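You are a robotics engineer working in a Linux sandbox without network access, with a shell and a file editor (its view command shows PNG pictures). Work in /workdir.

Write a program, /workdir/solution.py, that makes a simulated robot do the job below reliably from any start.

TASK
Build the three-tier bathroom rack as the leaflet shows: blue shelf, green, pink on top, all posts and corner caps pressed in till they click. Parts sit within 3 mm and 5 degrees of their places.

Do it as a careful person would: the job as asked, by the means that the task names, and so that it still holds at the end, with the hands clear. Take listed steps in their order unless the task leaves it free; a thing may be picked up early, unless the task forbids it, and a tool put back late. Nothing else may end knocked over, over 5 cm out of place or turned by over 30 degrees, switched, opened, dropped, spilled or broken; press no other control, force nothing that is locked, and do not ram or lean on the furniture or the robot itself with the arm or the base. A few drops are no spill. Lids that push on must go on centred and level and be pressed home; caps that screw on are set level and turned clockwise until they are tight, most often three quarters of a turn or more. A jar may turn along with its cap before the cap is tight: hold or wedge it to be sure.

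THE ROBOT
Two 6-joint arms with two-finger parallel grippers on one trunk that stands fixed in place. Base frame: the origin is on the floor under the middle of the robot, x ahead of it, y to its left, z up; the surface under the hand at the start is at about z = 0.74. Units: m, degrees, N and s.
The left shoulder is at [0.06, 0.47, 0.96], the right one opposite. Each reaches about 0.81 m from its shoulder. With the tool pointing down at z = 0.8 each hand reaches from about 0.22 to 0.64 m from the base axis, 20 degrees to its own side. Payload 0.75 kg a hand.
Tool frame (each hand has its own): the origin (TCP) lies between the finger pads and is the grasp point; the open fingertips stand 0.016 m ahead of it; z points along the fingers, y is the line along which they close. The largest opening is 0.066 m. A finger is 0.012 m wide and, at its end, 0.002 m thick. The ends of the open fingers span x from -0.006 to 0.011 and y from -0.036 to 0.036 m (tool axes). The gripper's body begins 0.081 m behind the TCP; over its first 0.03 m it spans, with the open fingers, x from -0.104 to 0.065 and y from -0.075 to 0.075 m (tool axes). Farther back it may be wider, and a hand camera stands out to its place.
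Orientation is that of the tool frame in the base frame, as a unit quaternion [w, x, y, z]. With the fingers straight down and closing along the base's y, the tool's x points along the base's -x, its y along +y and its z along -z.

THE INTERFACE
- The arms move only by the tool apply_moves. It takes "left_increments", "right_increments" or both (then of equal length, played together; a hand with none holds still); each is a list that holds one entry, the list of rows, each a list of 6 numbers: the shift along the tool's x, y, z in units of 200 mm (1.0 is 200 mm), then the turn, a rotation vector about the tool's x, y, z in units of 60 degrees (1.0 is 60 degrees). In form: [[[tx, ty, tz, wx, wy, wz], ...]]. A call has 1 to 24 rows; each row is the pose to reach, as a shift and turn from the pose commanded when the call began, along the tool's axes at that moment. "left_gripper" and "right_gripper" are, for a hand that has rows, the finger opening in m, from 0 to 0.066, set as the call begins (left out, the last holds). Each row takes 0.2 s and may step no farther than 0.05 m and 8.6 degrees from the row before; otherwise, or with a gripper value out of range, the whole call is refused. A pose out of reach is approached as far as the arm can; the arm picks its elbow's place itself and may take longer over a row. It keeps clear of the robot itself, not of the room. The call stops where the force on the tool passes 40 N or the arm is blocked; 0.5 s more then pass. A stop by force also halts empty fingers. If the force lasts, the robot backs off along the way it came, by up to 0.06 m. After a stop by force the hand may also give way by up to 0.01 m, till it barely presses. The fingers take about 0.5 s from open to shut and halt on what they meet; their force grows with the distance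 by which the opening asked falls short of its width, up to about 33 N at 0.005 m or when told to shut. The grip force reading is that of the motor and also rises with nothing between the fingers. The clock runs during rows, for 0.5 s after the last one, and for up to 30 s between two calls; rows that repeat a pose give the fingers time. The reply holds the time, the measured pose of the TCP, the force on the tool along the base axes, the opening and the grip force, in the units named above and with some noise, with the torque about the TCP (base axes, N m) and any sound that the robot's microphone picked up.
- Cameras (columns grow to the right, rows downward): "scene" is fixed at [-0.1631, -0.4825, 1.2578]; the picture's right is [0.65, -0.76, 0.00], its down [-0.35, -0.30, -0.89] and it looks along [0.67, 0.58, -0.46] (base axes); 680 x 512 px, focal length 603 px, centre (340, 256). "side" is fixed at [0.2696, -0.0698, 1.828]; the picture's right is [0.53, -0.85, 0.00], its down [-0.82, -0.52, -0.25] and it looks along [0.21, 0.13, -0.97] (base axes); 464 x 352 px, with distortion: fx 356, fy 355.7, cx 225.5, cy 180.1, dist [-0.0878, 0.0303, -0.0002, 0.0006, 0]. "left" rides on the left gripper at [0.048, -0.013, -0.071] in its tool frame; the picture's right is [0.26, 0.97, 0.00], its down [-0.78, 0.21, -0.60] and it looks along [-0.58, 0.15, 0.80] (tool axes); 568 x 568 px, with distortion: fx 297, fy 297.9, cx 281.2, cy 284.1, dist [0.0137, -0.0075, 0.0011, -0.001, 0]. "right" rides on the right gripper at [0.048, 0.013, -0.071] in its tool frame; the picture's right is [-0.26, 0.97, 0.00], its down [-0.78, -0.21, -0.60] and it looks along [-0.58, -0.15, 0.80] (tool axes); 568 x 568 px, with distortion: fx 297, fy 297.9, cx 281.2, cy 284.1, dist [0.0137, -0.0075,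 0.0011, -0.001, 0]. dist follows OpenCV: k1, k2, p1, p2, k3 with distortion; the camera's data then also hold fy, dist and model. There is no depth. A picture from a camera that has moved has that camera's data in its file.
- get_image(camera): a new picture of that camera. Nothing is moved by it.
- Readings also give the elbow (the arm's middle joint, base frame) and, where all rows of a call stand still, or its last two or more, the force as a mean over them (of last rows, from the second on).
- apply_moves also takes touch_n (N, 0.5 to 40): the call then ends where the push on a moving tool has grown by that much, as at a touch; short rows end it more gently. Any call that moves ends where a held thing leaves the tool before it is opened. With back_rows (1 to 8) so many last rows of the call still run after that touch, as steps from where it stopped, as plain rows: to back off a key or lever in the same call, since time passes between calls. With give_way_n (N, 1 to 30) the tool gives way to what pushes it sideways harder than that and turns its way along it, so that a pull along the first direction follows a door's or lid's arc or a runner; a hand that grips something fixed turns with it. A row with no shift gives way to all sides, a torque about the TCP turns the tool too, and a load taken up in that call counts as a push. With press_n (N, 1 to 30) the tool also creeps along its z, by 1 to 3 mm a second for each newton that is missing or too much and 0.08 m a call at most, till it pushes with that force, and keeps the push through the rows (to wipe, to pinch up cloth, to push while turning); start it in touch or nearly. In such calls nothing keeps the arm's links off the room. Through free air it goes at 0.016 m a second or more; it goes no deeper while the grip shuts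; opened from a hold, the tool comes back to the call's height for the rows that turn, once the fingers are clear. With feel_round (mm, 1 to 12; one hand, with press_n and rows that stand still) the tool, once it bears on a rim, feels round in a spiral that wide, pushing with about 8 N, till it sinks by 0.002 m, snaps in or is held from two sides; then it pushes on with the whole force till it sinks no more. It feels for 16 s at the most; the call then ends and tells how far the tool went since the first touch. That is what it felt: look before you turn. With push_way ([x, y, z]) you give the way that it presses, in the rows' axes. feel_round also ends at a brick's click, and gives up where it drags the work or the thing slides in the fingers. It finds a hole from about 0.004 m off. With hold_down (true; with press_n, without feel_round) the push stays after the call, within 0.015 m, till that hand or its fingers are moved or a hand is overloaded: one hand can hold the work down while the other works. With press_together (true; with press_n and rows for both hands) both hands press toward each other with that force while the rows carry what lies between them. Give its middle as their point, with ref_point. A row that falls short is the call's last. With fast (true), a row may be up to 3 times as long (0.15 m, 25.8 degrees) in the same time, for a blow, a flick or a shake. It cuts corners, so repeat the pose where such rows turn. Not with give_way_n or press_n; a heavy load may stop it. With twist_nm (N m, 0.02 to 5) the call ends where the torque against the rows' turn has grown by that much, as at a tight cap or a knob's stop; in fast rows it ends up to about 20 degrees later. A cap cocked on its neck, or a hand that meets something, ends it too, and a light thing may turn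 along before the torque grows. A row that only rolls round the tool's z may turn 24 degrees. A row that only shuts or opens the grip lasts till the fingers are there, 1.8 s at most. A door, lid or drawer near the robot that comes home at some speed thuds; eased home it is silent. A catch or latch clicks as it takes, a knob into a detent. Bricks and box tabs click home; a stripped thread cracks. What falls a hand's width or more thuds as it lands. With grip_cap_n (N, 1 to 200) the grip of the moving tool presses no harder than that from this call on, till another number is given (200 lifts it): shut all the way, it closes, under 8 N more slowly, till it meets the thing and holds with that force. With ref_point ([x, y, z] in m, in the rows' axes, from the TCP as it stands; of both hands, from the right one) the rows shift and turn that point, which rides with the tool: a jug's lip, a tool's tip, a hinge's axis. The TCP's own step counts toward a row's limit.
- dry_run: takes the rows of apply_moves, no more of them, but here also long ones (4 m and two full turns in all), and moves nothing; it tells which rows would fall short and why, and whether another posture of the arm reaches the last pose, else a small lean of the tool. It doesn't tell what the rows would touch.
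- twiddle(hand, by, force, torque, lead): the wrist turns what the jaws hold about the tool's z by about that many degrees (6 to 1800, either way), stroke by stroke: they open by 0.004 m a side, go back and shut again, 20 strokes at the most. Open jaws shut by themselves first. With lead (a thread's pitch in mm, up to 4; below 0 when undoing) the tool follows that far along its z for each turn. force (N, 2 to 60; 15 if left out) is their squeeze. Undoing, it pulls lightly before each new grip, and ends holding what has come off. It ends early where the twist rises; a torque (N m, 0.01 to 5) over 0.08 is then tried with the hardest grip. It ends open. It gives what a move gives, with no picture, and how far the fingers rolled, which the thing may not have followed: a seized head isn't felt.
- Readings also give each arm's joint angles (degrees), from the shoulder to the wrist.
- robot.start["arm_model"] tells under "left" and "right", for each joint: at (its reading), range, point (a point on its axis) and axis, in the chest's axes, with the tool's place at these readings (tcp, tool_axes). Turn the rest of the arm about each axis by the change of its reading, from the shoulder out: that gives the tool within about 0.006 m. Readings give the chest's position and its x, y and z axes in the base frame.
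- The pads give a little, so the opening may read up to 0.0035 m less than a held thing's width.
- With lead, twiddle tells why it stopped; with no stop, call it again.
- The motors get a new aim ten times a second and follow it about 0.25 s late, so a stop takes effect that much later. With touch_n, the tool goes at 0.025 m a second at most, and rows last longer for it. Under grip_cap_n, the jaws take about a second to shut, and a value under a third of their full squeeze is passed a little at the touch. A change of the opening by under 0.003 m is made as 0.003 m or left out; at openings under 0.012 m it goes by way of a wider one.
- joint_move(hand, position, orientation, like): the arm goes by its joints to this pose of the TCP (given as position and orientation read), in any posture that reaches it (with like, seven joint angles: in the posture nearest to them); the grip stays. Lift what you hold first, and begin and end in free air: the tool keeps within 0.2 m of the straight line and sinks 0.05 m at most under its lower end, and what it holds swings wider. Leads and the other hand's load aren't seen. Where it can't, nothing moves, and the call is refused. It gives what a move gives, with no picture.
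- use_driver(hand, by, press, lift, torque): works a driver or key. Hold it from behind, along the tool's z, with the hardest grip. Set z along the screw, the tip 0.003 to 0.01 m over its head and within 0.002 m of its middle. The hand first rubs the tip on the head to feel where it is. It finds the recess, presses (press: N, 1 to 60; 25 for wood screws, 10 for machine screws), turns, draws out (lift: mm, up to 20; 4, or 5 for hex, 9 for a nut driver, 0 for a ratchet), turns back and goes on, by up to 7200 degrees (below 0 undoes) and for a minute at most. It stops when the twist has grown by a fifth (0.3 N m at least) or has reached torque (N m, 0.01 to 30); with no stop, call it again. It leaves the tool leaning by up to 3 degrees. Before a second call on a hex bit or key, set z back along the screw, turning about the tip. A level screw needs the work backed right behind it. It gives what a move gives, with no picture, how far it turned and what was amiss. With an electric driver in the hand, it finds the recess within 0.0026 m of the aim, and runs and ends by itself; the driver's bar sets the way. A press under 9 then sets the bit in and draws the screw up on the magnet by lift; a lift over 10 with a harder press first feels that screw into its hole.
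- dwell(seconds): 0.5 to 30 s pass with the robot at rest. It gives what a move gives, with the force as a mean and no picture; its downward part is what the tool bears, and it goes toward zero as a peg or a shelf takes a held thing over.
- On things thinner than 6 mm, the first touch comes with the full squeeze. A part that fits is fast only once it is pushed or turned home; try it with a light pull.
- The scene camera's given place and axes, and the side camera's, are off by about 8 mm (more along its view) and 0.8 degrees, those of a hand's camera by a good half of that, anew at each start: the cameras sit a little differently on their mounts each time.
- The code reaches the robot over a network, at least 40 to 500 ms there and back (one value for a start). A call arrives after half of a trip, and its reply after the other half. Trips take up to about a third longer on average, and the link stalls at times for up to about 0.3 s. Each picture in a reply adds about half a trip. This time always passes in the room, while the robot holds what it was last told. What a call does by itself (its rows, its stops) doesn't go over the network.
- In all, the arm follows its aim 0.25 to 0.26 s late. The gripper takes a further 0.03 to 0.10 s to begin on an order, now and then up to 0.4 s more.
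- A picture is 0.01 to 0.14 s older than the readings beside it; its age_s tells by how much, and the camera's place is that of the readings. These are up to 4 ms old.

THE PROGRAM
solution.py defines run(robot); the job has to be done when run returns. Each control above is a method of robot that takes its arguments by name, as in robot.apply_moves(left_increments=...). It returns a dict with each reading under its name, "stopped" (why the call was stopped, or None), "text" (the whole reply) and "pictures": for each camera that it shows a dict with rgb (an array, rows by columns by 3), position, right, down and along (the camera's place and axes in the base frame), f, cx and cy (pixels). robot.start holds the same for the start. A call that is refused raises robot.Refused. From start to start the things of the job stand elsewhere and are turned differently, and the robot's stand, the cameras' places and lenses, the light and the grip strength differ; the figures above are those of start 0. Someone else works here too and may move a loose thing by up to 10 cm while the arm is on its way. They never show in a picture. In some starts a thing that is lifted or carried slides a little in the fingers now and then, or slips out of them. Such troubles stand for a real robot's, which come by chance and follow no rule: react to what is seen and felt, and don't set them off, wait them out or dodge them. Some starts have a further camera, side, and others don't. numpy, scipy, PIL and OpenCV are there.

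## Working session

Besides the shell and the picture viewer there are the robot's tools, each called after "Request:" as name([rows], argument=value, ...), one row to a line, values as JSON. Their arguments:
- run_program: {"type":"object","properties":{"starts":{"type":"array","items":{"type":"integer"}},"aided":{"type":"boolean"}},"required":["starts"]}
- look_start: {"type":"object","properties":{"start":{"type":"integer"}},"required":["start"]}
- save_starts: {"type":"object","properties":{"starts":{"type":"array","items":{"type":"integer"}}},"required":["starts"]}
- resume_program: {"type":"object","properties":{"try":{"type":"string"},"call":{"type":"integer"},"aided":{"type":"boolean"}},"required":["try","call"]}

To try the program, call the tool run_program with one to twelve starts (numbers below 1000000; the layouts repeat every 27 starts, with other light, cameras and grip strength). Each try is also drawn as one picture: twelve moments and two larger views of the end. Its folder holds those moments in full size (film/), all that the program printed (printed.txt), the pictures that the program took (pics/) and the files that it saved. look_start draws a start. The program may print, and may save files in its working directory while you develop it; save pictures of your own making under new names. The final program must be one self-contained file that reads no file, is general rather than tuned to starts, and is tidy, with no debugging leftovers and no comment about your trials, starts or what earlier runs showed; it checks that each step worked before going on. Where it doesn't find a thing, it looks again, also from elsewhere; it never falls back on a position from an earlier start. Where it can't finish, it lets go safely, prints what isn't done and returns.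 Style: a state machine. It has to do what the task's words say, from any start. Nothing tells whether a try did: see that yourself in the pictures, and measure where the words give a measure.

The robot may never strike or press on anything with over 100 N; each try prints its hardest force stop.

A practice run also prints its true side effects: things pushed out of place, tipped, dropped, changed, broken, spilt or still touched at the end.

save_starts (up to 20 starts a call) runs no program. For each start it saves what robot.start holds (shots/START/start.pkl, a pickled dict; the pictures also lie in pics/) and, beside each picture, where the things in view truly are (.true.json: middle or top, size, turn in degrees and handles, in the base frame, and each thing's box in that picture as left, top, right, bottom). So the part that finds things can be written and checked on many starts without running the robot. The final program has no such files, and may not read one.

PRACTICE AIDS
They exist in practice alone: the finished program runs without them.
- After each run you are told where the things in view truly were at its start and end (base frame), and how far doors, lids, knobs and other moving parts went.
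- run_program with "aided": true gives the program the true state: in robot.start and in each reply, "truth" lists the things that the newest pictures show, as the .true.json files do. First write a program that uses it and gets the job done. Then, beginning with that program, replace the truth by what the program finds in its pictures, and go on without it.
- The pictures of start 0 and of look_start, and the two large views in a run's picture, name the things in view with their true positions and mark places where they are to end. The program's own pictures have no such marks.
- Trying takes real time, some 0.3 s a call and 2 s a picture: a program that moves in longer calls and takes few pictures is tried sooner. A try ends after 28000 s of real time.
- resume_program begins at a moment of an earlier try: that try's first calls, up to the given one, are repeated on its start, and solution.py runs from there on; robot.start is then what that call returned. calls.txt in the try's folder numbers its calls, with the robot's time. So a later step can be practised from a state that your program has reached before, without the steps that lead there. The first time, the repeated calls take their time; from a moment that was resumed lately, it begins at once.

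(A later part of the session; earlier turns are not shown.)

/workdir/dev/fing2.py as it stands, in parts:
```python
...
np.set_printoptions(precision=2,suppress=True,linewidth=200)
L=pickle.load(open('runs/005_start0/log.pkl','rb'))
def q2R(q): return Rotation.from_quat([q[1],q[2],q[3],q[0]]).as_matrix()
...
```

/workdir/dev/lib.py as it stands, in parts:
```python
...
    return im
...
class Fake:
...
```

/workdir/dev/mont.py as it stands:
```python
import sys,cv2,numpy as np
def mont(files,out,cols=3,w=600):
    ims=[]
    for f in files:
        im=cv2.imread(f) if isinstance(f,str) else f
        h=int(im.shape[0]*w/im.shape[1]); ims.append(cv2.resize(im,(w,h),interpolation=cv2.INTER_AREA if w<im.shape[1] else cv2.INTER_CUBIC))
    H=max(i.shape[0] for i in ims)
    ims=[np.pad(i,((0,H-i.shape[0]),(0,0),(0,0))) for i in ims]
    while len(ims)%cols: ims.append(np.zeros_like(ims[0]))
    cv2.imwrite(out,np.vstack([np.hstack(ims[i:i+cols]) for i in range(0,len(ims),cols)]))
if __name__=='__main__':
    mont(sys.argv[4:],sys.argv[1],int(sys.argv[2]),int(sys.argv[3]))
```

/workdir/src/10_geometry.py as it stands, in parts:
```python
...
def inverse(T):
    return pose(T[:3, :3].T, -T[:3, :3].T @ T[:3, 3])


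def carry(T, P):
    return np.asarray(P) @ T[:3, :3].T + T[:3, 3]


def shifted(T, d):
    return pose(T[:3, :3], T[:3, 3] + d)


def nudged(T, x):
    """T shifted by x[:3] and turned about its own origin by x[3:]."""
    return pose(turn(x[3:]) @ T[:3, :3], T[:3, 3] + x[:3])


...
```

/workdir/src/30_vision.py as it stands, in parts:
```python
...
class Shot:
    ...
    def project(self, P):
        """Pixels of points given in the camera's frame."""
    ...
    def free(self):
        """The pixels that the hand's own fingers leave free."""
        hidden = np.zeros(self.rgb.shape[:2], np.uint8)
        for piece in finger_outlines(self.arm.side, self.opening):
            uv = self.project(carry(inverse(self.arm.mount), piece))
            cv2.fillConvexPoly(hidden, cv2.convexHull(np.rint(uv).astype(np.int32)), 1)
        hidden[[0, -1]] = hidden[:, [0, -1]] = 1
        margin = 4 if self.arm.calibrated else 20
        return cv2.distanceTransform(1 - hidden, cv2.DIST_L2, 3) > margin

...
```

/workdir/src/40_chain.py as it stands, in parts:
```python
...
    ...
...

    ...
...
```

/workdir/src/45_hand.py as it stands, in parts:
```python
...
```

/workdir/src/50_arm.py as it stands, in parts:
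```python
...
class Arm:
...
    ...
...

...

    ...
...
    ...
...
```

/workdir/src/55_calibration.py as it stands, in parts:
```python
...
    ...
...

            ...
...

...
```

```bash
        tangent = unit(shot.project(carry(T, place + direction * 1e-4)) - uv)
        normals = np.c_[-tangent[:, 1], tangent[:, 0]]
        scale = ((shot.project(carry(T, place + side * 1e-4)) - uv) * normals).sum(1) / 1e-4
        normals *= np.sign(scale)[:, None]
        seen = (P[:, 2] > 0.02) & shot.lookup(shot.free, uv) & (eye[2] > 0.02)
        seen &= np.abs(scale) * width > min(0.9 * reach, 6)
        at_top = place + (eye - place) * (place[:, 2] / (place[:, 2] - eye[2]))[:, None]
        open_floor = (np.abs(at_top[:, :2]) < SHELF_HALF - 6 * MM).all(1)
        for hole, t in product(HOLES, (0, 0.5, 1)):
            open_floor &= np.linalg.norm((place + (at_top - place) * t - hole)[:, :2], axis=1) > 14 * MM
        seen &= open_floor | (place[:, 2] > -5 * MM)
        if seen.sum() < 20:
            return None
        steps = np.arange(-reach - 1, reach + 1.01, 0.5)
        values = profiles(channels[shot], uv[seen], normals[seen], steps)
        slopes = values[:, 2:] - values[:, :-2]
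        offset, strength = best_peaks(slopes, slopes, steps[1:-1], reach)
        weights = np.clip(strength / max(np.percentile(strength, 70), 3), 0, 1)
        return Marks(place[seen], uv[seen] + normals[seen] * offset[:, None], normals[seen], weights)

    return measure


def silhouette(shot, T, pieces, spacing=2.0):
    """Points on the outline of convex pieces, with the normals pointing in."""
    hulls = []
    for piece in pieces:
        uv = shot.project(carry(T, piece))
        order = cv2.convexHull(uv.astype(np.float32), returnPoints=False)[:, 0]
        sides = np.roll(uv[order], -1, 0) - uv[order]
        hulls.append((piece[order], uv[order], np.linalg.norm(sides, axis=1), unit(sides[:, ::-1] * [-1, 1])))
    points, normals = [], []
    for n, (corners, _, lengths, inward) in enumerate(hulls):
        ends = np.cumsum(lengths)
        marks = np.arange(0, ends[-1], spacing)
        k = np.searchsorted(ends, marks, 'right')
        t = (1 - (ends[k] - marks) / lengths[k])[:, None]
        P = corners[k] * (1 - t) + np.roll(corners, -1, 0)[k] * t
        outside = shot.project(carry(T, P)) - 1.5 * inward[k]
        bare = np.ones(len(P), bool)
        for _, uv, _, other in hulls[:n] + hulls[n + 1:]:
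            bare &= (outside @ other.T - (uv * other).sum(1)).min(1) < -0.5
        points.append(P[bare])
        normals.append(inward[k][bare])
    return np.vstack(points), np.vstack(normals)


def pin_marks(kind):
    """Measures the outline of a post or cap."""

    def measure(shot, T, reach):
        if T[2, 3] < 0.02:
            return None
        points, normals = silhouette(shot, T, kind.pieces)
        P = carry(T, points)
        uv = shot.project(P)
        seen = (P[:, 2] > 0.02) & shot.lookup(shot.free, uv)
        if seen.sum() < 10:
            return None
        points, normals, uv = points[seen], normals[seen], uv[seen]
        steps = np.arange(-reach - 3, reach + 3.01, 0.5)
        values = profiles(shot.rgb, uv, normals, steps)
        grey = profiles(shot.greyness, uv, normals, steps)
        slopes = np.linalg.norm(values[:, 6:-4] - values[:, 4:-6], axis=2)
        inner, outer = grey[:, 10:], grey[:, :-10]
        merit = np.sqrt(slopes) * inner * (1 - 0.6 * outer)
        offset, strength = best_peaks(slopes, merit, steps[5:-5], reach)
        return Marks(points, uv + normals * offset[:, None], normals, ramp(strength, 0.8, 2.6))

    return measure


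def hull_marks(points, blob):
    """Lays the convex hull of a model's points round a blob of pixels."""
    normals = np.array([level(a)[:2] for a in np.arange(40) * np.pi / 20])
    rim = cv2.convexHull(cv2.findNonZero(blob.astype(np.uint8)))[:, 0].astype(float)
    targets = rim[(rim @ normals.T).argmax(0)] + 0.5 * normals

    def measure(shot, T, reach):
        uv = shot.project(carry(T, points))
        outmost = (uv @ normals.T).argmax(0)
        cut_off = ~shot.lookup(shot.free, uv[outmost]) | ~shot.lookup(shot.free, targets + 4 * normals)
        too_small = ((targets - uv[outmost]) * normals).sum(1) > 0
        return Marks(points[outmost], targets, normals, 1.0 * (too_small | ~cut_off))

    return measure


def blobs(mask, gap_=0, least=20):
    """The mask's connected patches, largest first, with gaps this wide bridged."""
    mask = cv2.morphologyEx(mask.astype(np.uint8), cv2.MORPH_OPEN, np.ones((2, 2), np.uint8), anchor=(0, 0))
    joined = cv2.dilate(mask, np.ones((gap_ + 1, gap_ + 1), np.uint8))
    _, labels, stats, _ = cv2.connectedComponentsWithStats(joined)
    areas = stats[1:, cv2.CC_STAT_AREA]
    return [(labels == k + 1) & (mask > 0) for k in np.argsort(-areas)[:40] if areas[k] >= least]


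def blob_middle(shot, blob, height):
    """The middle and the area of a blob, laid on a level plane."""
    rim = shot.on_plane(cv2.convexHull(cv2.findNonZero(blob.astype(np.uint8)))[:, 0], height)
    return (rim.min(0) + rim.max(0)) / 2, cv2.contourArea(rim[:, :2].astype(np.float32))


def refine_shelf(shot, colour, start, prior, coarse=True):
    reaches = (10, 7, 5, 3, 2, 2) if coarse else (4, 3, 2, 2)
    return fit([shot], shelf_marks(colour), start, prior, reaches)


def good_shelf(found):
    return found is not None and found.share > 0.5 and found.hits > 70


def find_shelf(shot, colour, height):
    """Look for a level shelf whose top is at about this height."""
    doubt = 1 if shot.arm.calibrated else 6
    prior = belief((0.1, 0.1, doubt * 2 * MM), (doubt * 0.5 * DEG, doubt * 0.5 * DEG, 1))
    best = None
    for blob in blobs(shot.coloured(colour) & shot.free, 6, 300)[:3]:
        middle, area = blob_middle(shot, blob, height - 0.01)
        if not 0.008 < area < 0.07:
            continue
        measure = hull_marks(shelf_hull(colour), blob)
        guesses = [fit([shot], measure, flat_pose(*middle[:2], height, yaw), prior, (200, 80, 40, 20, 10, 6))
                   for yaw in np.arange(4) * np.pi / 4]
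        for guess in sorted(guesses, key=lambda g: -g.hits)[:2]:
            found = refine_shelf(shot, colour, guess.pose, belief(0.01, 3 * DEG))
            if best is None or found.hits > best.hits:
                best = found
        if good_shelf(best):
            return best
    return None


E
cat > src/40_chain.py <<'E'
# -------------------------------------------------------------- kinematics

JOINTS = [0, 1, 3, 4, 5, 6]         # the readings' third joint doesn't exist
DOWN = np.diag([-1.0, 1.0, -1.0])   # fingers down, the camera toward the robot


def aimed(azimuth, tilt=0.0, roll=0.0):
    """Tool axes with the fingers swung up by tilt toward this azimuth."""
    return turn(Z * azimuth) @ turn(-Y * tilt) @ DOWN @ turn(Z * roll)


def about_z(a):
    c, s = np.cos(a), np.sin(a)
    return np.array([[c, -s, 0], [s, c, 0], [0, 0, 1]])


def about_y(a):
    c, s = np.cos(a), np.sin(a)
    return np.array([[c, 0, s], [0, 1, 0], [-s, 0, c]])


class Chain:
    """An arm's geometry: waist, shoulder, elbow and a three-axis wrist."""

    def __init__(self, model, chest):
        points, axes = np.array(model['point'])[JOINTS] + chest, np.array(model['axis'])[JOINTS]
        self.shoulder, elbow, wrist, tcp = points[1], points[2], points[4], np.array(model['tcp']) + chest
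        self.upper, self.fore, self.hand = norm(elbow - self.shoulder), norm(wrist - elbow), norm(tcp - wrist)
        self.signs = np.sign([axes[0] @ Z, 1, 1, axes[3] @ (wrist - elbow), 1, axes[5] @ (tcp - wrist)])
        self.home = self.angles(model['at'])
        rise = elbow - self.shoulder
        self.crank = np.arctan2(rise @ level(self.home[0]), rise[2]) - self.home[1]
        low, high = np.array(model['range'])[JOINTS].T * DEG
        # The elbow is kept bent, and the wrist off its straight, singular pose.
        self.low = np.maximum(low + 6 * DEG, np.array([-110, -70, 26, -180, 16, -180]) * DEG)
        self.high = np.minimum(high - 6 * DEG, np.array([110, 180, 150, 180, 118, 180]) * DEG)

    def angles(self, reading):
        return np.array(reading, float)[JOINTS] * DEG * self.signs

    def frames(self, q):
        """A point on each joint's axis, the axes, and the tool's pose."""
        waist = about_z(q[0])
        elbow = self.shoulder + self.upper * (waist @ about_y(q[1] + self.crank)[:, 2])
        fore = waist @ about_y(q[1] + q[2])
        wrist = elbow + self.fore * fore[:, 2]
        rolled = fore @ about_z(q[3])
        R = rolled @ about_y(q[4]) @ about_z(q[5])
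        return (np.array([self.shoulder, self.shoulder, elbow, wrist, wrist, wrist]),
                np.array([Z, waist[:, 1], waist[:, 1], fore[:, 2], rolled[:, 1], R[:, 2]]),
                pose(R, wrist + self.hand * R[:, 2]))

    def forward(self, q):
        return self.frames(q)[2]

    def jacobian(self, q, point):
        """How a point that rides with the tool shifts and turns with each joint."""
        points, axes, _ = self.frames(q)
        return np.vstack([np.cross(axes, point - points).T, axes.T])

    def levers(self, q):
        """The arm of the gripper's weight about each joint."""
        points, axes, T = self.frames(q)
        arms = T[:3, 3] - 0.1 * T[:3, 2] - points
        return axes[:, 1] * arms[:, 0] - axes[:, 0] * arms[:, 1]

    def backward(self, T):
        """The joint angles for a tool pose, or None if it is too far."""
        d = T[:3, 3] - self.hand * T[:3, 2] - self.shoulder
        cos_bend = (d @ d - self.upper ** 2 - self.fore ** 2) / (2 * self.upper * self.fore)
        if abs(cos_bend) > 1:
            return None
        bend, waist = np.arccos(cos_bend), heading(d)
        lean = np.arctan2(np.hypot(d[0], d[1]), d[2]) - np.arctan2(
            self.fore * np.sin(bend), self.upper + self.fore * cos_bend)
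        M = (about_z(waist) @ about_y(lean + bend)).T @ T[:3, :3]
        return np.array([waist, lean - self.crank, bend + self.crank, np.arctan2(M[1, 2], M[0, 2]),
                         np.arccos(np.clip(M[2, 2], -1, 1)), np.arctan2(M[2, 1], -M[2, 0])])

    def allows(self, q):
        return q is not None and bool((q > self.low).all() and (q < self.high).all())


E
cat > src/45_hand.py <<'E'
# ------------------------------------------------------ the gripper's shape

OPEN = 0.066
FINGERTIP = 16 * MM     # how far the fingertips stand ahead of the TCP
PAD = 5 * MM            # how far the pads' middle lies along the tool's x


def finger_outlines(side, opening):
    """Convex pieces that cover what the hand's camera sees of the fingers."""
    near = -1 if side == 'left' else 1
    pieces = []
    for s in (1, -1):
        back = (21.5, 26.5, -35) if s == near else (21, 30, -35)
        finger = [(11.3, 0, 16), (1.7, 0, 16), (11.3, 1, 16), back, (-17, 5, -35), (-26, 7.5, -58),
                  (-26, 45, -58), (25, 45, -45)]
        slider = [(x, y, z) for y in (14, 60) for x, z in ((36, -45), (20, -42), (-26, -58), (30, -58))]
        pieces += [(np.array(piece) * MM + Y * opening / 2) * [1, s, 1] for piece in (finger, slider)]
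    return pieces


E
cat > src/50_arm.py <<'E'
# ------------------------------------------------------------------ an arm

class Trouble(Exception):
    """A step didn't go as planned; the state machine looks again."""


def quaternion_axes(wxyz):
    return Rotation.from_quat(np.roll(wxyz, -1)).as_matrix()


def camera_pose(picture):
    u, _, v = np.linalg.svd(np.column_stack([picture['right'], picture['down'], picture['along']]))
    return pose(u @ v, picture['position'])


class Arm:
    """Moves one arm to true poses, in spite of its reading errors and friction.

    Joint angles are always as read. A joint starts to move only once its
    command leads it by its dead band, so the command is kept that far ahead.
    """

    def __init__(self, robot, side):
        self.robot, self.side = robot, side
        start = robot.start
        self.chain = Chain(start['arm_model'][side], np.array(start['chest position']))
        picture = start['pictures'].get(side) or robot.get_image(camera=side)['pictures'][side]
        self.gains = white_balance(picture['rgb'])
        self.given_mount = inverse(self.chain.forward(self.chain.home)) @ camera_pose(picture)
        self.errors = np.zeros(18)      # joint offsets, joint sag, the camera mount's error
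        self.calibrated = False
        self.band = np.array([0.22, 1.0, 0.65, 0.2, 0.33, 0.3]) * DEG
        self.lead = np.zeros(6)         # the way each joint last moved, where that is known
        self.sounds = []
        self.read(start)
        self.command = self.q.copy()

    @property
    def mount(self):
        return nudged(self.given_mount, self.errors[12:])

    @property
    def pose(self):
        return self.pose_at(self.q)

    def bent(self, q):
        """The true joint angles for these readings."""
        return q + self.errors[:6] + self.errors[6:12] * self.chain.levers(q)

    def pose_at(self, q):
        return self.chain.forward(self.bent(q))

    def solve(self, T):
        """The readings at which the tool truly has this pose, or None."""
        true = self.chain.backward(T)
        if true is None:
            return None
        q = true - self.errors[:6]
        q = q + true - self.bent(q)
        return q if self.chain.allows(q) else None

    def azimuth(self, point):
        return heading(point - self.chain.shoulder)

    def read(self, reply):
        q = self.chain.angles(reply[self.side + '_joint angles'])
        T = pose(quaternion_axes(reply[self.side + '_orientation']), reply[self.side + '_position'])
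        # The joint readings are rounded; the pose reading sharpens them.
        trust = np.repeat([1 / (0.2 * MM), 1 / (0.1 * DEG)], 3)
        J = self.chain.jacobian(q, T[:3, 3]) * trust[:, None]
        error = gap(T, self.chain.forward(q)) * trust
        self.q = q + np.linalg.solve(J.T @ J + np.eye(6) / (0.05 * DEG) ** 2, J.T @ error)
        self.opening = reply[self.side + '_grip_width']
        self.force = np.array(reply[self.side + '_contact_force'])

    def look(self):
        picture = self.robot.get_image(camera=self.side)['pictures'][self.side]
        q = self.chain.backward(camera_pose(picture) @ inverse(self.given_mount))
        if q is not None and np.abs(q - self.q).max() < 3 * DEG:
            self.q = q
        return Shot(self, picture)

    def send(self, rows, opening=None, **options):
        """One call of apply_moves; rows are poses relative to the command."""
        options[self.side + '_increments'] = [[
            np.r_[row[:3, 3] / 0.2, turn_vector(row[:3, :3]) / (60 * DEG)].tolist() for row in rows]]
        if opening is not None:
            options[self.side + '_gripper'] = float(np.clip(opening, 0, OPEN))
        reply = self.robot.apply_moves(**options)
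        self.read(reply)
        return reply

    def lose_track(self):
        self.command, self.lead = self.q.copy(), np.zeros(6)

    def play(self, commands, **options):
        """Run through these joint commands. Gives the reason if it is stopped."""
        steps, last = [], self.command
        for q in commands:
            step = gap(self.chain.forward(q), self.chain.forward(last))
            count = int(max(norm(step[:3]) / 0.042, norm(step[3:]) / (7.5 * DEG))) + 1
            steps += [last + (q - last) * (k + 1) / count for k in range(count)]
            last = q
        for chunk in np.array_split(steps, -(-len(steps) // 24)):
            back = inverse(self.chain.forward(self.command))
            reply = self.send([back @ self.chain.forward(q) for q in chunk], **options)
            self.command = chunk[-1]
            if reply['stopped'] or 'out of reach' in reply['text']:
                self.lose_track()
                return reply['stopped'] or 'out of reach'
        return None

    def follow(self, path, **options):
        """Take the joints along a path, leading each by its dead band."""
        commands, command, last, ways = [], self.command, self.q, np.zeros(6)
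        turned_at, was_command, was_lead = self.q, self.command, self.lead
        for q in path:
            moves = np.abs(q - last) > 0.02 * DEG
            turned_at = np.where(moves & (np.sign(q - last) != ways), last, turned_at)
            ways = np.where(moves, np.sign(q - last), ways)
            last = np.where(moves, q, last)
            command = np.where(moves, q + ways * self.band, command)
            commands.append(command)
        before = self.q
        stop = self.play(commands + commands[-1:], **options)
        if stop is None:
            self.learn(before, was_command, was_lead, ways, turned_at)
        return stop

    def learn(self, before, was_command, was_lead, ways, turned_at):
        """Correct the dead bands and the command from how the joints followed."""
        lag = self.command - self.q
        followed = (self.q - turned_at) * ways > 0.05 * DEG
        nearby = np.abs(self.q - before).max() < 8 * DEG
        reversed_ = followed & (ways * was_lead < 0) & nearby
        seen = np.abs(lag - was_lead * self.band) / 2
        self.band = np.where(reversed_, np.clip(seen, 0.7 * self.band, 1.4 * self.band), self.band)
        stuck = (ways != 0) & ~followed
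        self.command = np.where(followed, self.q + ways * self.band, self.command)
        self.command = np.where(stuck, self.q + ways * np.minimum(ways * lag, 0.85 * self.band), self.command)
        self.lead = np.where(followed, ways, np.where(stuck, 0, was_lead))

    def swing(self, *goals, **options):
        """Go through free air by the joints, easing in and out."""
        path, last = [], self.q
        for q in goals:
            reach = norm(self.pose_at(q)[:3, 3] - self.pose_at(last)[:3, 3])
            count = int(max(reach / 0.03, np.abs(q - last).max() / (6 * DEG))) + 2
            path += [last + (q - last) * (1 - np.cos(np.pi * (k + 1) / count)) / 2 for k in range(count)]
            last = q
        stop = self.follow(path, **options)
        if stop:
            raise Trouble(f'the {self.side} arm was stopped: {stop}')

    def line_to(self, T, step):
        """Joint angles along a straight line from here, or None."""
        start = self.pose
        way = gap(T, start)
        count = int(max(norm(way[:3]) / step, norm(way[3:]) / (4 * DEG))) + 1
        path = [self.solve(nudged(start, way * np.sin(np.pi / 2 * (k + 1) / count))) for k in range(count)]
        if any(q is None for q in path) or np.abs(np.diff([self.q] + path, axis=0)).max() > 40 * DEG:
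            return None
        return path

    def slide(self, T, step=0.012, **options):
        """Go straight to a pose. Gives the reason if it is stopped."""
        path = self.line_to(T, step)
        if path is None:
            raise Trouble(f'the {self.side} arm cannot go straight there')
        return self.follow(path, **options)

    def settle(self, T, point=(0, 0, 0), within=0.4 * MM, slack=2.0, tries=6):
        """Trim till a point of the tool is where pose T puts it.

        Along the tool's z the error may be slack times larger. The wrist
        does most of the work, as its friction is the least.
        """
        for _ in range(tries + 1):
            here = self.pose
            error = np.r_[carry(T, point) - carry(here, point), gap(T, here)[3:]]
            scale = belief((within, within, slack * within), 0.8 * DEG, T[:3, :3])
            if error @ scale @ error < 1.3 or _ == tries:
                break
            J = self.chain.jacobian(self.bent(self.q), carry(here, point))
            effort = np.diag((self.band / (0.5 * DEG) / DEG) ** 2)
            best = None
            for frozen in ([], [1], [2], [0, 1], [1, 2], [0, 1, 2]):
                use = ~np.isin(np.arange(6), frozen)
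                K = J * use
                change = np.linalg.solve(K.T @ scale @ K + 0.05 * effort, K.T @ scale @ error)
                left = error - K @ change
                doubt = K * self.band * np.where(np.sign(change) == self.lead, 0.05, 0.15)
                cost = left @ scale @ left + np.trace(doubt.T @ scale @ doubt)
                if best is None or cost < best[0]:
                    best = cost, change
            stop = self.follow([self.q + best[1]])
            if stop:
                raise Trouble(f'the {self.side} arm was stopped: {stop}')
        return norm(error[:3])

    def grip(self, opening, **options):
        """Set the fingers, with the arm standing still."""
        self.send([np.eye(4)] * 3, opening, **options)
        return self.opening


E
cat > src/55_calibration.py <<'E'
# ------------------------------------------------------------- calibration

class Calibration:
    """Finds both arms' reading errors from their views of shelves on the table.

    Each view has the shelf's place as three unknowns. They are tied to those of
    the view before, unless the shelf has been moved in between.
    """

    SPREAD = np.r_[[3 * DEG] * 6, [0.02 * DEG] + [0.7 * DEG] * 4 + [0.02 * DEG], [4 * MM] * 3, [0.5 * DEG] * 3]

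    def __init__(self, arms):
        self.arms, self.views = arms, []

    def add(self, shot, colour, found):
        T = found.pose
        spread = np.linalg.inv(found.information + belief(0.05, 0.5)) + np.diag(
            np.repeat([0.3 * MM, 0.08 * DEG], 3) ** 2)
        self.views.append((shot.arm, shot.q, inverse(shot.eye) @ T, np.linalg.inv(spread), colour))

    def solve(self):
        """Refit the errors. Gives the views' typical misfit in standard deviations."""
        size = 18 * len(self.arms) + 3 * len(self.views)
        sights = [arm.pose_at(q) @ arm.mount @ seen for arm, q, seen, _, _ in self.views]
        places = np.array([[T[0, 3], T[1, 3], heading(T[:3, 0])] for T in sights])
        for tie in np.geomspace(0.03, 0.1 * MM, 12):
            H, pull, misfits, before = np.zeros((size, size)), np.zeros(size), [], {}

            def add(columns, J, W, error):
                H[np.ix_(columns, columns)] += J.T @ W @ J
                pull[columns] += J.T @ W @ error

            for k, arm in enumerate(self.arms):
                add(18 * k + np.arange(18), np.eye(18), np.diag(self.SPREAD ** -2), -arm.errors)
            for n, (arm, q, seen, W, colour) in enumerate(self.views):
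                own = 18 * len(self.arms) + 3 * n + np.arange(3)
                tool = arm.pose_at(q)
                eye = tool @ arm.mount
                T = eye @ seen
                error = gap(flat_pose(*places[n, :2], TABLE + SHELF_HEIGHT[colour], places[n, 2]), T)
                joints, R = arm.chain.jacobian(arm.bent(q), T[:3, 3]), tool[:3, :3]
                mount = np.block([[R, -skew(T[:3, 3] - eye[:3, 3]) @ R], [np.zeros((3, 3)), R]])
                J = np.c_[joints, joints * arm.chain.levers(q), mount, -np.eye(6)[:, [0, 1, 5]]]
                misfits.append(np.sqrt(error @ W @ error / 6))
                trust = 1 / (1 + (misfits[-1] / (2 + tie / MM)) ** 2) ** 2
                add(np.r_[18 * self.arms.index(arm) + np.arange(18), own], J, W * trust, error)
                if colour in before:
                    m, others = before[colour]
                    jump = places[m] - places[n]
                    jump[2] = wrapped(jump[2], np.pi)
                    W = np.diag((np.array([1, 1, 10]) * tie) ** -2)
                    trust = 1 / (1 + jump @ W @ jump / 9) ** 2
                    add(np.r_[own, others], np.c_[np.eye(3), -np.eye(3)], W * trust, jump)
                before[colour] = n, own
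            step = np.linalg.solve(H, pull)
            for k, arm in enumerate(self.arms):
                arm.errors = arm.errors + step[18 * k:18 * k + 18]
            places += step[18 * len(self.arms):].reshape(-1, 3)
        self.covariance = np.linalg.inv(H)
        self.places, self.misfits = places, np.array(misfits)
        return float(np.median(misfits))


E
cat > dev/lib.py <<'E'
import glob,pickle,time,sys,os
def load(g,upto='99'):
    src=''.join(open(f).read() for f in sorted(glob.glob('/workdir/src/*.py')) if os.path.basename(f)[:2]<=upto)
    open('/tmp/_all_%d.py'%os.getuid(),'w').write(src)
    exec(compile(src,'/tmp/_all_%d.py'%os.getuid(),'exec'),g)
load(globals())
np.set_printoptions(precision=2,suppress=True,linewidth=220)
def canvas(shot,s=1): return cv2.resize((255*np.clip(shot.rgb[...,::-1]/220,0,1)**.75).astype(np.uint8),None,fx=s,fy=s,interpolation=cv2.INTER_CUBIC)
def dots(im,uv,s=1,col=(0,255,255),r=3):
    for u in uv:
        if np.abs(u).max()<2000: cv2.circle(im,tuple(np.rint(((u+.5)*s-.5)*4).astype(int)),r,col,-1,cv2.LINE_AA,2)
    return im
def outline_free(im,shot,s=1):
    c,_=cv2.findContours(cv2.resize(shot.free.astype(np.uint8),None,fx=s,fy=s),cv2.RETR_LIST,cv2.CHAIN_APPROX_NONE);cv2.drawContours(im,c,-1,(0,0,255),1);return im
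class Fake:
    def __init__(s,start): s.start=start
def replay_shot(arm,pic,opening=.066):
    arm.q=arm.chain.backward(camera_pose(pic)@inverse(arm.given_mount));arm.opening=opening;return Shot(arm,pic)
from mont import mont
E
cat > dev/t_cal.py <<'E'
import sys;sys.path.insert(0,'/workdir/dev')
from lib import *
L=pickle.load(open('/workdir/runs/007_start26/log.pkl','rb'))
rb=Fake(L[0]);A={h:Arm(rb,h) for h in('left','right')};cal=Calibration(list(A.values()))
for h in A: print(gap(A[h].pose,pose(quaternion_axes(L[0][h+'_orientation']),L[0][h+'_position']))*1000,(A[h].q-A[h].chain.home)/DEG,A[h].chain.upper,A[h].chain.fore,A[h].chain.hand,A[h].chain.crank/DEG)
ims=[]
for i,r in enumerate(L):
    if i==0 or not r.get('pictures'):continue
    h=r['h'];s=replay_shot(A[h],r['pictures'][h]);t=time.time();im=canvas(s);o=[]
    for c in COLOURS:
        f=find_shelf(s,c,TABLE+SHELF_HEIGHT[c])
        if f: cal.add(s,c,f);dots(im,s.pixels(carry(f.pose,SHELF_EDGES[0])),r=2);o.append((c,round(f.share,2),f.count))
    print(i,h,o,round(time.time()-t,2));ims.append(outline_free(im,s))
t=time.time();print(cal.solve(),time.time()-t)
for h in A:print(h,A[h].errors[:12]/DEG,A[h].errors[12:15]/MM,A[h].errors[15:]/DEG)
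print(np.sqrt(np.diag(cal.covariance)[:36]).reshape(2,18)/np.r_[[DEG]*12,[MM]*3,[DEG]*3])
print(cal.misfits)
for c in COLOURS: print(c,np.array([p*[1000,1000,1/DEG] for p,v in zip(cal.places,cal.views) if v[4]==c])[::6])
print([(t['name'],t['centre'],t['yaw']) for t in L[0]['truth'] if 'shelf' in t['name']])
pickle.dump({h:A[h].errors for h in A},open('/workdir/v/err26b.pkl','wb'))
mont(ims[::3],'/workdir/v/a.png',6,300)
E
python3 dev/t_cal.py
```

```text
[-0.09  0.13  0.05 -0.26  1.13  0.11] [-0.   -0.    0.01 -0.02 -0.07 -0.03] 0.30589727033760855 0.30000643326435517 0.19971702481260828 11.227460700022746
[ 0.01  0.02 -0.06 -1.11  1.1  -0.24] [-0.02 -0.01 -0.01 -0.03 -0.04  0.01] 0.3058151565897283 0.3000158995786723 0.19981153620349348 11.221430142819893
58 left [('blue', np.float32(0.77), 698)] 0.11
60 left [('pink', np.float32(0.71), 789)] 0.1
62 left [('blue', np.float32(0.74), 585), ('green', np.float32(0.66), 750), ('pink', np.float32(0.64), 423)] 0.19
64 left [('green', np.float32(0.78), 503), ('pink', np.float32(0.78), 311)] 0.14
67 left [('blue', np.float32(0.71), 794), ('green', np.float32(0.76), 239)] 0.15
69 left [('green', np.float32(0.77), 603), ('pink', np.float32(0.54), 503)] 0.16
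71 left [('blue', np.float32(0.72), 664), ('pink', np.float32(0.68), 362)] 0.18
73 left [('blue', np.float32(0.76), 686)] 0.1
76 left [('pink', np.float32(0.76), 690)] 0.1
78 left [('blue', np.float32(0.71), 512)] 0.13
80 left [('green', np.float32(0.75), 733), ('pink', np.float32(0.67), 525)] 0.19
82 left [('pink', np.float32(0.75), 607)] 0.09
84 left [('blue', np.float32(0.69), 594)] 0.13
87 left [('blue', np.float32(0.78), 529), ('green', np.float32(0.78), 696)] 0.15
90 left [('blue', np.float32(0.68), 390), ('pink', np.float32(0.55), 502)] 0.15
92 left [('blue', np.float32(0.72), 519)] 0.15
94 left [('blue', np.float32(0.68), 587), ('green', np.float32(0.54), 409), ('pink', np.float32(0.57), 592)] 0.19
96 left [('green', np.float32(0.8), 592)] 0.1
98 left [('green', np.float32(0.8), 400), ('pink', np.float32(0.67), 769)] 0.15
100 left [('pink', np.float32(0.75), 653)] 0.1
102 left [('blue', np.float32(0.76), 797)] 0.1
104 left [('blue', np.float32(0.61), 790), ('green', np.float32(0.79), 534)] 0.18
106 left [] 0.16
108 left [('pink', np.float32(0.71), 760)] 0.1
110 left [('green', np.float32(0.66), 782)] 0.1
112 left [('blue', np.float32(0.71), 607)] 0.14
114 left [('green', np.float32(0.73), 653), ('pink', np.float32(0.65), 220)] 0.14
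116 left [('pink', np.float32(0.72), 776)] 0.1
118 left [('blue', np.float32(0.66), 796)] 0.23
120 left [('green', np.float32(0.75), 451), ('pink', np.float32(0.53), 353)] 0.15
122 left [('blue', np.float32(0.71), 459)] 0.18
124 left [('green', np.float32(0.8), 443), ('pink', np.float32(0.54), 642)] 0.15
126 left [('green', np.float32(0.7), 761)] 0.1
129 left [('blue', np.float32(0.68), 505), ('green', np.float32(0.77), 432)] 0.15
132 left [('green', np.float32(0.73), 779)] 0.1
134 left [('blue', np.float32(0.74), 519), ('green', np.float32(0.6), 500), ('pink', np.float32(0.66), 262)] 0.19
136 left [('green', np.float32(0.76), 719), ('pink', np.float32(0.66), 494)] 0.15
138 left [('blue', np.float32(0.66), 518), ('green', np.float32(0.77), 700)] 0.15
140 left [('green', np.float32(0.77), 596), ('pink', np.float32(0.58), 350)] 0.18
142 left [('pink', np.float32(0.72), 766)] 0.1
144 left [('green', np.float32(0.78), 534), ('pink', np.float32(0.56), 470)] 0.18
146 left [('blue', np.float32(0.7), 441), ('green', np.float32(0.74), 696)] 0.14
148 left [('green', np.float32(0.79), 525)] 0.13
150 left [('green', np.float32(0.76), 614), ('pink', np.float32(0.53), 276)] 0.14
152 left [('blue', np.float32(0.65), 327), ('green', np.float32(0.77), 579)] 0.19
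156 right [('blue', np.float32(0.7), 717)] 0.14
158 right [('blue', np.float32(0.68), 717)] 0.18
160 right [('blue', np.float32(0.67), 705)] 0.2
162 right [('blue', np.float32(0.68), 347)] 0.19
164 right [('blue', np.float32(0.71), 500)] 0.17
166 right [('blue', np.float32(0.67), 758)] 0.18
168 right [('blue', np.float32(0.66), 809), ('green', np.float32(0.7), 730)] 0.19
170 right [('blue', np.float32(0.68), 691), ('green', np.float32(0.56), 460)] 0.19
172 right [('blue', np.float32(0.64), 699)] 0.17
174 right [('blue', np.float32(0.67), 432)] 0.17
177 right [('blue', np.float32(0.62), 385)] 0.13
179 right [('blue', np.float32(0.6), 666)] 0.18
181 right [('blue', np.float32(0.67), 535)] 0.19
183 right [('blue', np.float32(0.69), 725), ('green', np.float32(0.56), 300)] 0.18
185 right [('green', np.float32(0.57), 265)] 0.19
187 right [('blue', np.float32(0.73), 650)] 0.17
189 right [('blue', np.float32(0.68), 739)] 0.18
191 right [('blue', np.float32(0.69), 574)] 0.18
193 right [('blue', np.float32(0.67), 751)] 0.16
195 right [('blue', np.float32(0.71), 439), ('pink', np.float32(0.66), 458)] 0.18
197 right [('blue', np.float32(0.67), 758)] 0.17
199 right [('blue', np.float32(0.7), 721)] 0.18
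201 right [('blue', np.float32(0.71), 729), ('green', np.float32(0.59), 320)] 0.19
203 right [('blue', np.float32(0.68), 543)] 0.15
205 right [('blue', np.float32(0.71), 697)] 0.14
0.5435219086107617 0.44834160804748535
left [-1.72  0.41 -0.72  4.31 -0.16 -3.19  0.    0.22  0.04  0.37 -0.53 -0.  ] [-2.53  1.46  2.97] [-0.37 -0.13 -0.1 ]
right [ 0.15  0.09 -0.09 -0.55 -0.92  2.09  0.    0.1   0.05 -0.34 -0.35 -0.  ] [1.27 3.22 3.01] [0.41 0.26 0.02]
[[0.09 0.07 0.09 0.01 0.03 0.49 0.02 0.1  0.26 0.46 0.38 0.02 0.16 0.41 0.15 0.02 0.02 0.49]
 [0.03 0.18 0.22 0.02 0.05 0.49 0.02 0.18 0.47 0.5  0.59 0.02 0.27 0.47 0.39 0.03 0.03 0.49]]
[0.41 0.97 0.75 0.57 0.66 0.3  0.78 0.77 1.08 0.85 0.8  0.34 0.43 0.53 0.8  0.54 0.3  0.37 0.83 0.4  0.73 0.45 0.79 1.15 0.18 0.53 0.48 0.75 0.19 0.56 0.7  1.05 0.4  0.71 0.75 0.88 0.8  0.37 0.45 0.62 1.02 0.97 0.48
 0.53 0.54 0.74 0.66 0.23 0.78 0.53 0.13 0.46 0.36 0.68 0.46 0.42 0.53 0.43 0.64 0.74 0.57 0.26 0.92 0.91 0.4  0.24 0.63 0.61 0.75 0.5  0.72 0.29 0.73 0.45 0.51 0.27 1.04 0.5  0.24 0.41 0.73 0.99 0.49 0.86 0.21 0.3
 0.64 0.37 0.84 0.49 0.72 0.45 0.49 0.59 0.38 0.58 0.47 0.53 0.57 0.49]
blue [[423.57 115.93  -7.12]
 [423.51 115.95 172.87]
 [423.51 116.09  -7.12]
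 [423.4  116.03  -7.15]
 [424.15 114.84  -6.9 ]
 [424.1  114.9   -6.89]
 [424.17 115.06 173.1 ]
 [424.2  115.04  -6.92]]
green [[350.37 351.18  88.5 ]
 [350.33 351.26  88.51]
 [350.38 351.23  88.51]
 [350.44 351.18  88.48]
 [350.43 351.1   88.49]
 [350.1  350.14  88.71]]
pink [[653.12 396.98 146.77]
 [653.09 396.96 -33.2 ]
 [652.97 396.78 -33.19]
 [652.87 396.71 146.78]]
[('blue shelf', [0.421, 0.115, 0.761], -7.0), ('green shelf', [0.347, 0.35, 0.757], -91.0), ('pink shelf', [0.65, 0.398, 0.757], 147.0)]
```

```bash
cd /workdir; cat > dev/t_cal2.py <<'E'
import sys;sys.path.insert(0,'/workdir/dev')
from lib import *
L=pickle.load(open('/workdir/runs/007_start26/log.pkl','rb'))
rb=Fake(L[0]);A={h:Arm(rb,h) for h in('left','right')};cal=Calibration(list(A.values()))
E=pickle.load(open('/workdir/v/err26b.pkl','rb'))
for h in A:A[h].errors=E[h].copy();A[h].calibrated=True
S={}
for i,r in enumerate(L):
    if i==0 or not r.get('pictures'):continue
    h=r['h'];s=replay_shot(A[h],r['pictures'][h]);S[i]=s if i in(58,67,156,160) else None
    for c in COLOURS:
        f=find_shelf(s,c,TABLE+SHELF_HEIGHT[c])
        if f: cal.add(s,c,f)
V=list(cal.views)
for sc in(.992,.994,.996,.998,1,1.002):
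  for dz in(0,):
    cal.views=[(a,q,pose(T[:3,:3],T[:3,3]*sc),W,c) for a,q,T,W,c in V]
    for h in A:A[h].errors=E[h].copy()
    cal.solve();print(sc,dz,np.sqrt((cal.misfits**2).mean()),*[A[h].errors[12:15]/MM for h in A])
    for c in COLOURS: p=np.array([p*[1000,1000,1/DEG] for p,v in zip(cal.places,cal.views) if v[4]==c]);print('   ',c,p[0],p[-1])
for h in A:A[h].errors=E[h].copy()
ims=[]
for i in(58,156):
    s=S[i];im=outline_free(canvas(s,2),s,2)
    for p in finger_outlines(s.arm.side,.066)[::2]: dots(im,s.project(carry(inverse(s.arm.mount),p[:3])),2,r=6)
    ims.append(im[200:900])
mont(ims,'/workdir/v/a.png',1,1136)
E
python3 dev/t_cal2.py
```

```text
0.992 0 0.9576720907321941 [-3.16  1.59  4.65] [0.78 3.23 4.43]
    blue [420.18 115.45  -7.41] [422.11 114.12 173.23]
    green [348.18 350.07  88.2 ] [347.92 348.29  88.86]
    pink [650.12 393.94 146.48] [643.35 388.49 -33.08]
0.994 0 0.9262783563672619 [-2.96  1.55  4.28] [0.94 3.16 3.86]
    blue [420.71 115.56  -7.37] [422.89 114.16 173.16]
    green [348.66 350.22  88.24] [348.8  348.53  88.8 ]
    pink [650.45 394.38 146.51] [645.03 388.87 -33.14]
0.996 0 0.8820975336052128 [-2.8   1.52  3.88] [1.03 3.14 3.45]
    blue [421.5  115.49  -7.31] [423.57 114.28 173.09]
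    green [349.18 350.4   88.31] [349.63 348.75  88.74]
    pink [651.21 394.94 146.57] [646.5  389.09 -33.21]
0.998 0 0.8343058480113456 [-2.68  1.48  3.45] [1.1  3.15 3.09]
    blue [422.4  115.49  -7.25] [424.13 114.44 173.05]
    green [349.76 350.62  88.38] [350.24 349.2   88.71]
    pink [652.17 395.61 146.64] [647.74 389.61 -33.25]
1 0 0.8045487833962268 [-2.56  1.43  3.02] [1.15 3.18 2.72]
    blue [423.37 115.55  -7.17] [424.55 114.83 173.04]
    green [350.36 350.88  88.46] [350.61 350.03  88.69]
    pink [653.12 396.4  146.72] [648.76 390.5  -33.28]
1.002 0 0.801622736855424 [-2.45  1.38  2.59] [1.21 3.21 2.36]
    blue [424.33 115.61  -7.09] [424.98 115.11 173.02]
    green [350.94 351.15  88.54] [351.02 350.73  88.67]
    pink [654.07 397.18 146.8 ] [649.8  391.31 -33.3 ]
```

View /workdir/v/a.png

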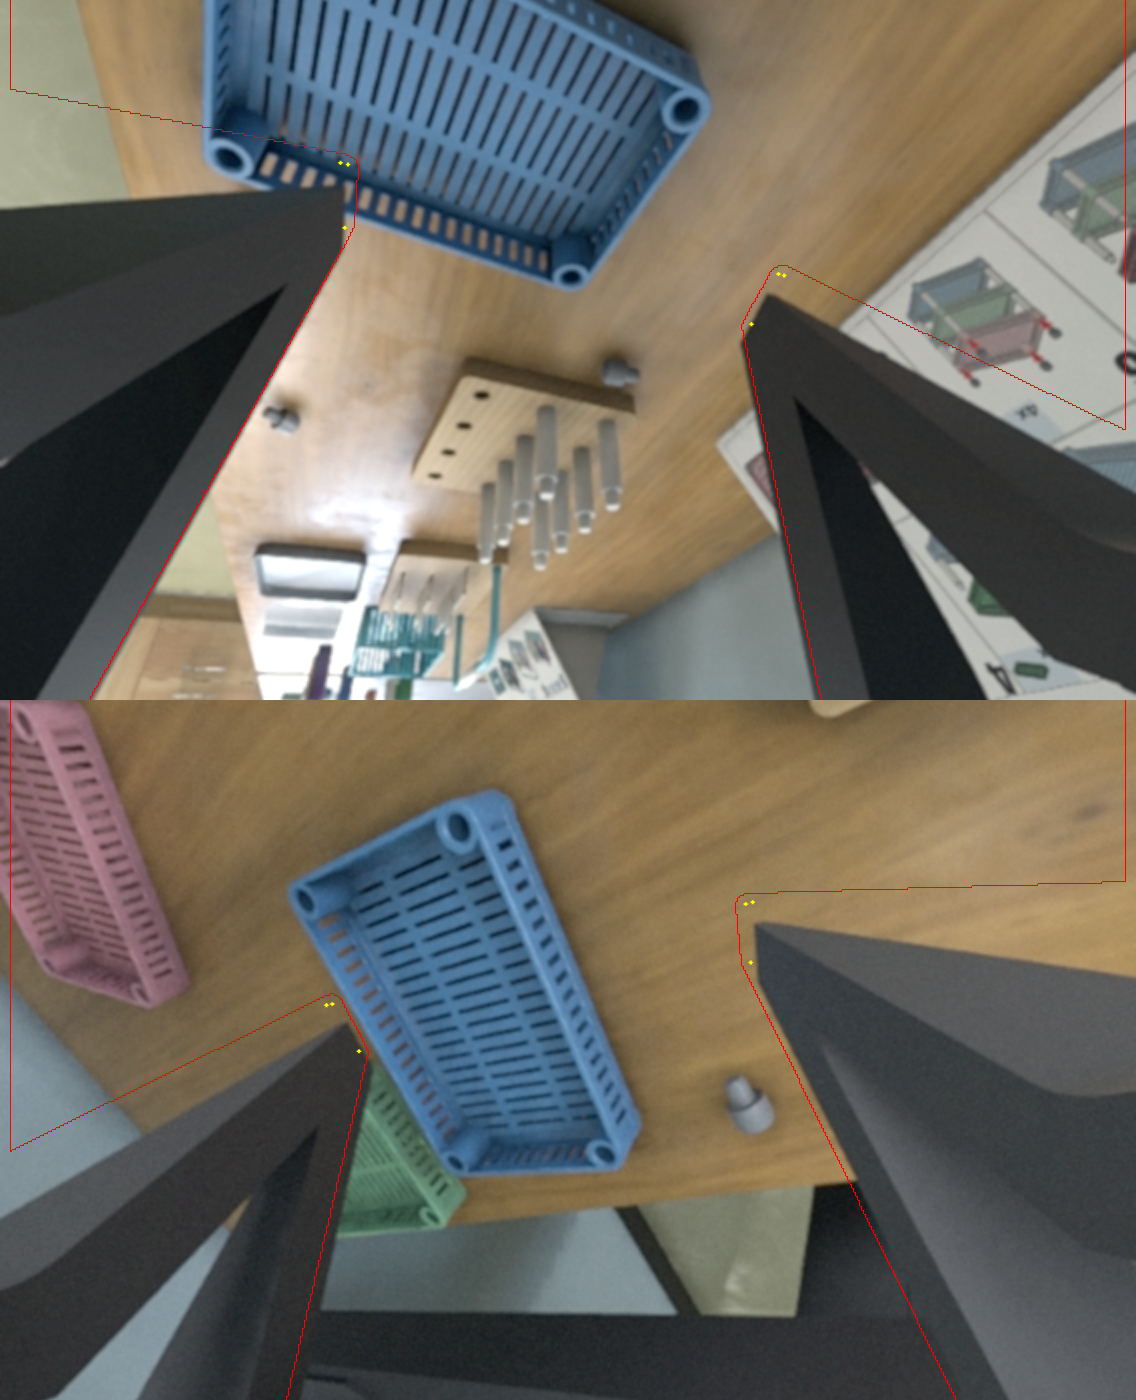

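```bash
cd /workdir; cat > src/45_hand.py <<'E'
# ------------------------------------------------------ the gripper's shape

OPEN = 0.066
FINGERTIP = 16 * MM     # how far the fingertips stand ahead of the TCP
PAD = 3 * MM            # how far the pads' middle lies along the tool's x


def finger_outlines(opening):
    """Convex pieces that cover what the hand's camera sees of the fingers."""
    finger = [(8, 0, 16), (-1.5, 0, 16), (8, 1, 16), (22, 35, -55), (-27, 7, -55), (-27, 90, -45)]
    slider = [(x, y, z) for y in (3, 60) for x, z in ((31.5, -46), (20, -42), (0, -55), (30, -58))]
    return [(np.array(piece) * MM + Y * opening / 2) * [1, s, 1] for s in (1, -1) for piece in (finger, slider)]


E
sed -i 's/finger_outlines(self.arm.side, self.opening)/finger_outlines(self.opening)/' src/30_vision.py
python3 - <<'E'
import re
p='/workdir/src/50_arm.py';s=open(p).read()
s=s.replace("self.errors = np.zeros(18)      # joint offsets, joint sag, the camera mount's error","self.errors = np.zeros(21)      # joint offsets, joint sag, camera mount, shift of the base")
s=s.replace("nudged(self.given_mount, self.errors[12:])","nudged(self.given_mount, self.errors[12:18])")
s=s.replace("return self.chain.forward(self.bent(q))","return shifted(self.chain.forward(self.bent(q)), self.errors[18:])")
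s=s.replace("true = self.chain.backward(T)","true = self.chain.backward(shifted(T, -self.errors[18:]))")
open(p,'w').write(s)
p='/workdir/src/55_calibration.py';s=open(p).read()
s=s.replace("""    SPREAD = np.r_[[3 * DEG] * 6, [0.02 * DEG] + [0.7 * DEG] * 4 + [0.02 * DEG], [4 * MM] * 3, [0.5 * DEG] * 3]
""","""    SPREAD = np.r_[[3 * DEG] * 6, np.array([0.02, 0.7, 0.7, 0.7, 0.7, 0.02]) * DEG,
                   [4 * MM] * 3, [0.5 * DEG] * 3, [1.5 * MM] * 3]
""")
s=s.replace("        size = 18 * len(self.arms) + 3 * len(self.views)\n","        each = len(self.SPREAD)\n        shared = each * len(self.arms)\n        size = shared + 3 * len(self.views)\n")
s=s.replace("18 * len(self.arms)","shared").replace("18 * k + np.arange(18), np.eye(18)","each * k + np.arange(each), np.eye(each)").replace("18 * self.arms.index(arm) + np.arange(18)","each * self.arms.index(arm) + np.arange(each)").replace("step[18 * k:18 * k + 18]","step[each * k:each * (k + 1)]")
s=s.replace("mount, -np.eye(6)[:, [0, 1, 5]]]","mount, np.eye(6, 3), -np.eye(6)[:, [0, 1, 5]]]")
open(p,'w').write(s)
E
cat > dev/t_cal2.py <<'E'
import sys;sys.path.insert(0,'/workdir/dev')
from lib import *
def go(run,keep):
    L=pickle.load(open(f'/workdir/runs/{run}/log.pkl','rb'))
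    rb=Fake(L[0]);A={h:Arm(rb,h) for h in('left','right')};cal=Calibration(list(A.values()));S={}
    for i,r in enumerate(L):
        if i==0 or not r.get('pictures'):continue
        h=list(r['pictures'])[0];w=r.get('w') or L[i-1][h+'_grip_width'];s=replay_shot(A[h],r['pictures'][h],w)
        if i in keep:S[i]=(h,r['pictures'][h],w)
        for c in COLOURS:
            f=find_shelf(s,c,TABLE+SHELF_HEIGHT[c])
            if f: cal.add(s,c,f)
    print(cal.solve(),np.sqrt((cal.misfits**2).mean()),len(cal.views))
    for h in A:A[h].calibrated=True;print(h,A[h].errors/np.r_[[DEG]*12,[MM]*3,[DEG]*3,[MM]*3])
    for c in COLOURS: p=np.array([p*[1000,1000,1/DEG] for p,v in zip(cal.places,cal.views) if v[4]==c]);print('   ',c,p[0],p[-1])
    return A,S
ims=[]
A,S=go('007_start26',(58,156))
for i in S:s=replay_shot(A[S[i][0]],*S[i][1:]);ims.append(outline_free(canvas(s),s))
A,S=go('005_start0',(6,8,10,4))
A['left'].errors[12:18]=np.r_[np.array([-6.9,1.3,.9])*MM,np.array([-.23,-.56,-.38])*DEG]
for i in S:s=replay_shot(A[S[i][0]],*S[i][1:]);ims.append(outline_free(canvas(s),s))
mont(ims,'/workdir/v/a.png',3,500)
E
python3 dev/t_cal2.py
```

```text
0.5339755498187659 0.6501175450676231 105
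left [-1.55  0.44 -0.74  4.31 -0.18 -3.19  0.    0.19  0.13  0.55 -0.39 -0.   -2.51  1.49  3.25 -0.37 -0.14 -0.11  0.01 -1.18  0.44]
right [ 0.1   0.17 -0.07 -0.55 -0.95  2.09  0.    0.06  0.03 -0.18 -0.33 -0.    1.33  3.27  3.31  0.42  0.25  0.02 -0.01  1.18  0.94]
    blue [424.77 115.84  -6.93] [424.74 115.89  -7.  ]
    green [350.82 350.89  88.67] [350.82 350.99  88.65]
    pink [653.46 397.63 -33.05] [652.79 396.93 -33.28]
0.49252031385148226 0.8086330082565001 9
left [ 0.44  0.08 -0.2  -2.12  0.48  3.5   0.   -0.28 -0.19 -0.04 -0.05 -0.   -7.34  1.74  0.74  0.16 -0.19  0.1   0.    0.   -0.67]
right [0. 0. 0. 0. 0. 0. 0. 0. 0. 0. 0. 0. 0. 0. 0. 0. 0. 0. 0. 0. 0.]
    blue [465.2   81.77  83.31] [425.51  46.86  83.76]Traceback (most recent call last):
  File "/workdir/dev/t_cal2.py", line 20, in <module>
    A,S=go('005_start0',(6,8,10,4))
        ~~^^^^^^^^^^^^^^^^^^^^^^^^^
  File "/workdir/dev/t_cal2.py", line 15, in go
    for c in COLOURS: p=np.array([p*[1000,1000,1/DEG] for p,v in zip(cal.places,cal.views) if v[4]==c]);print('   ',c,p[0],p[-1])
                                                                                                                      ~^^^
IndexError: index 0 is out of bounds for axis 0 with size 0
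```

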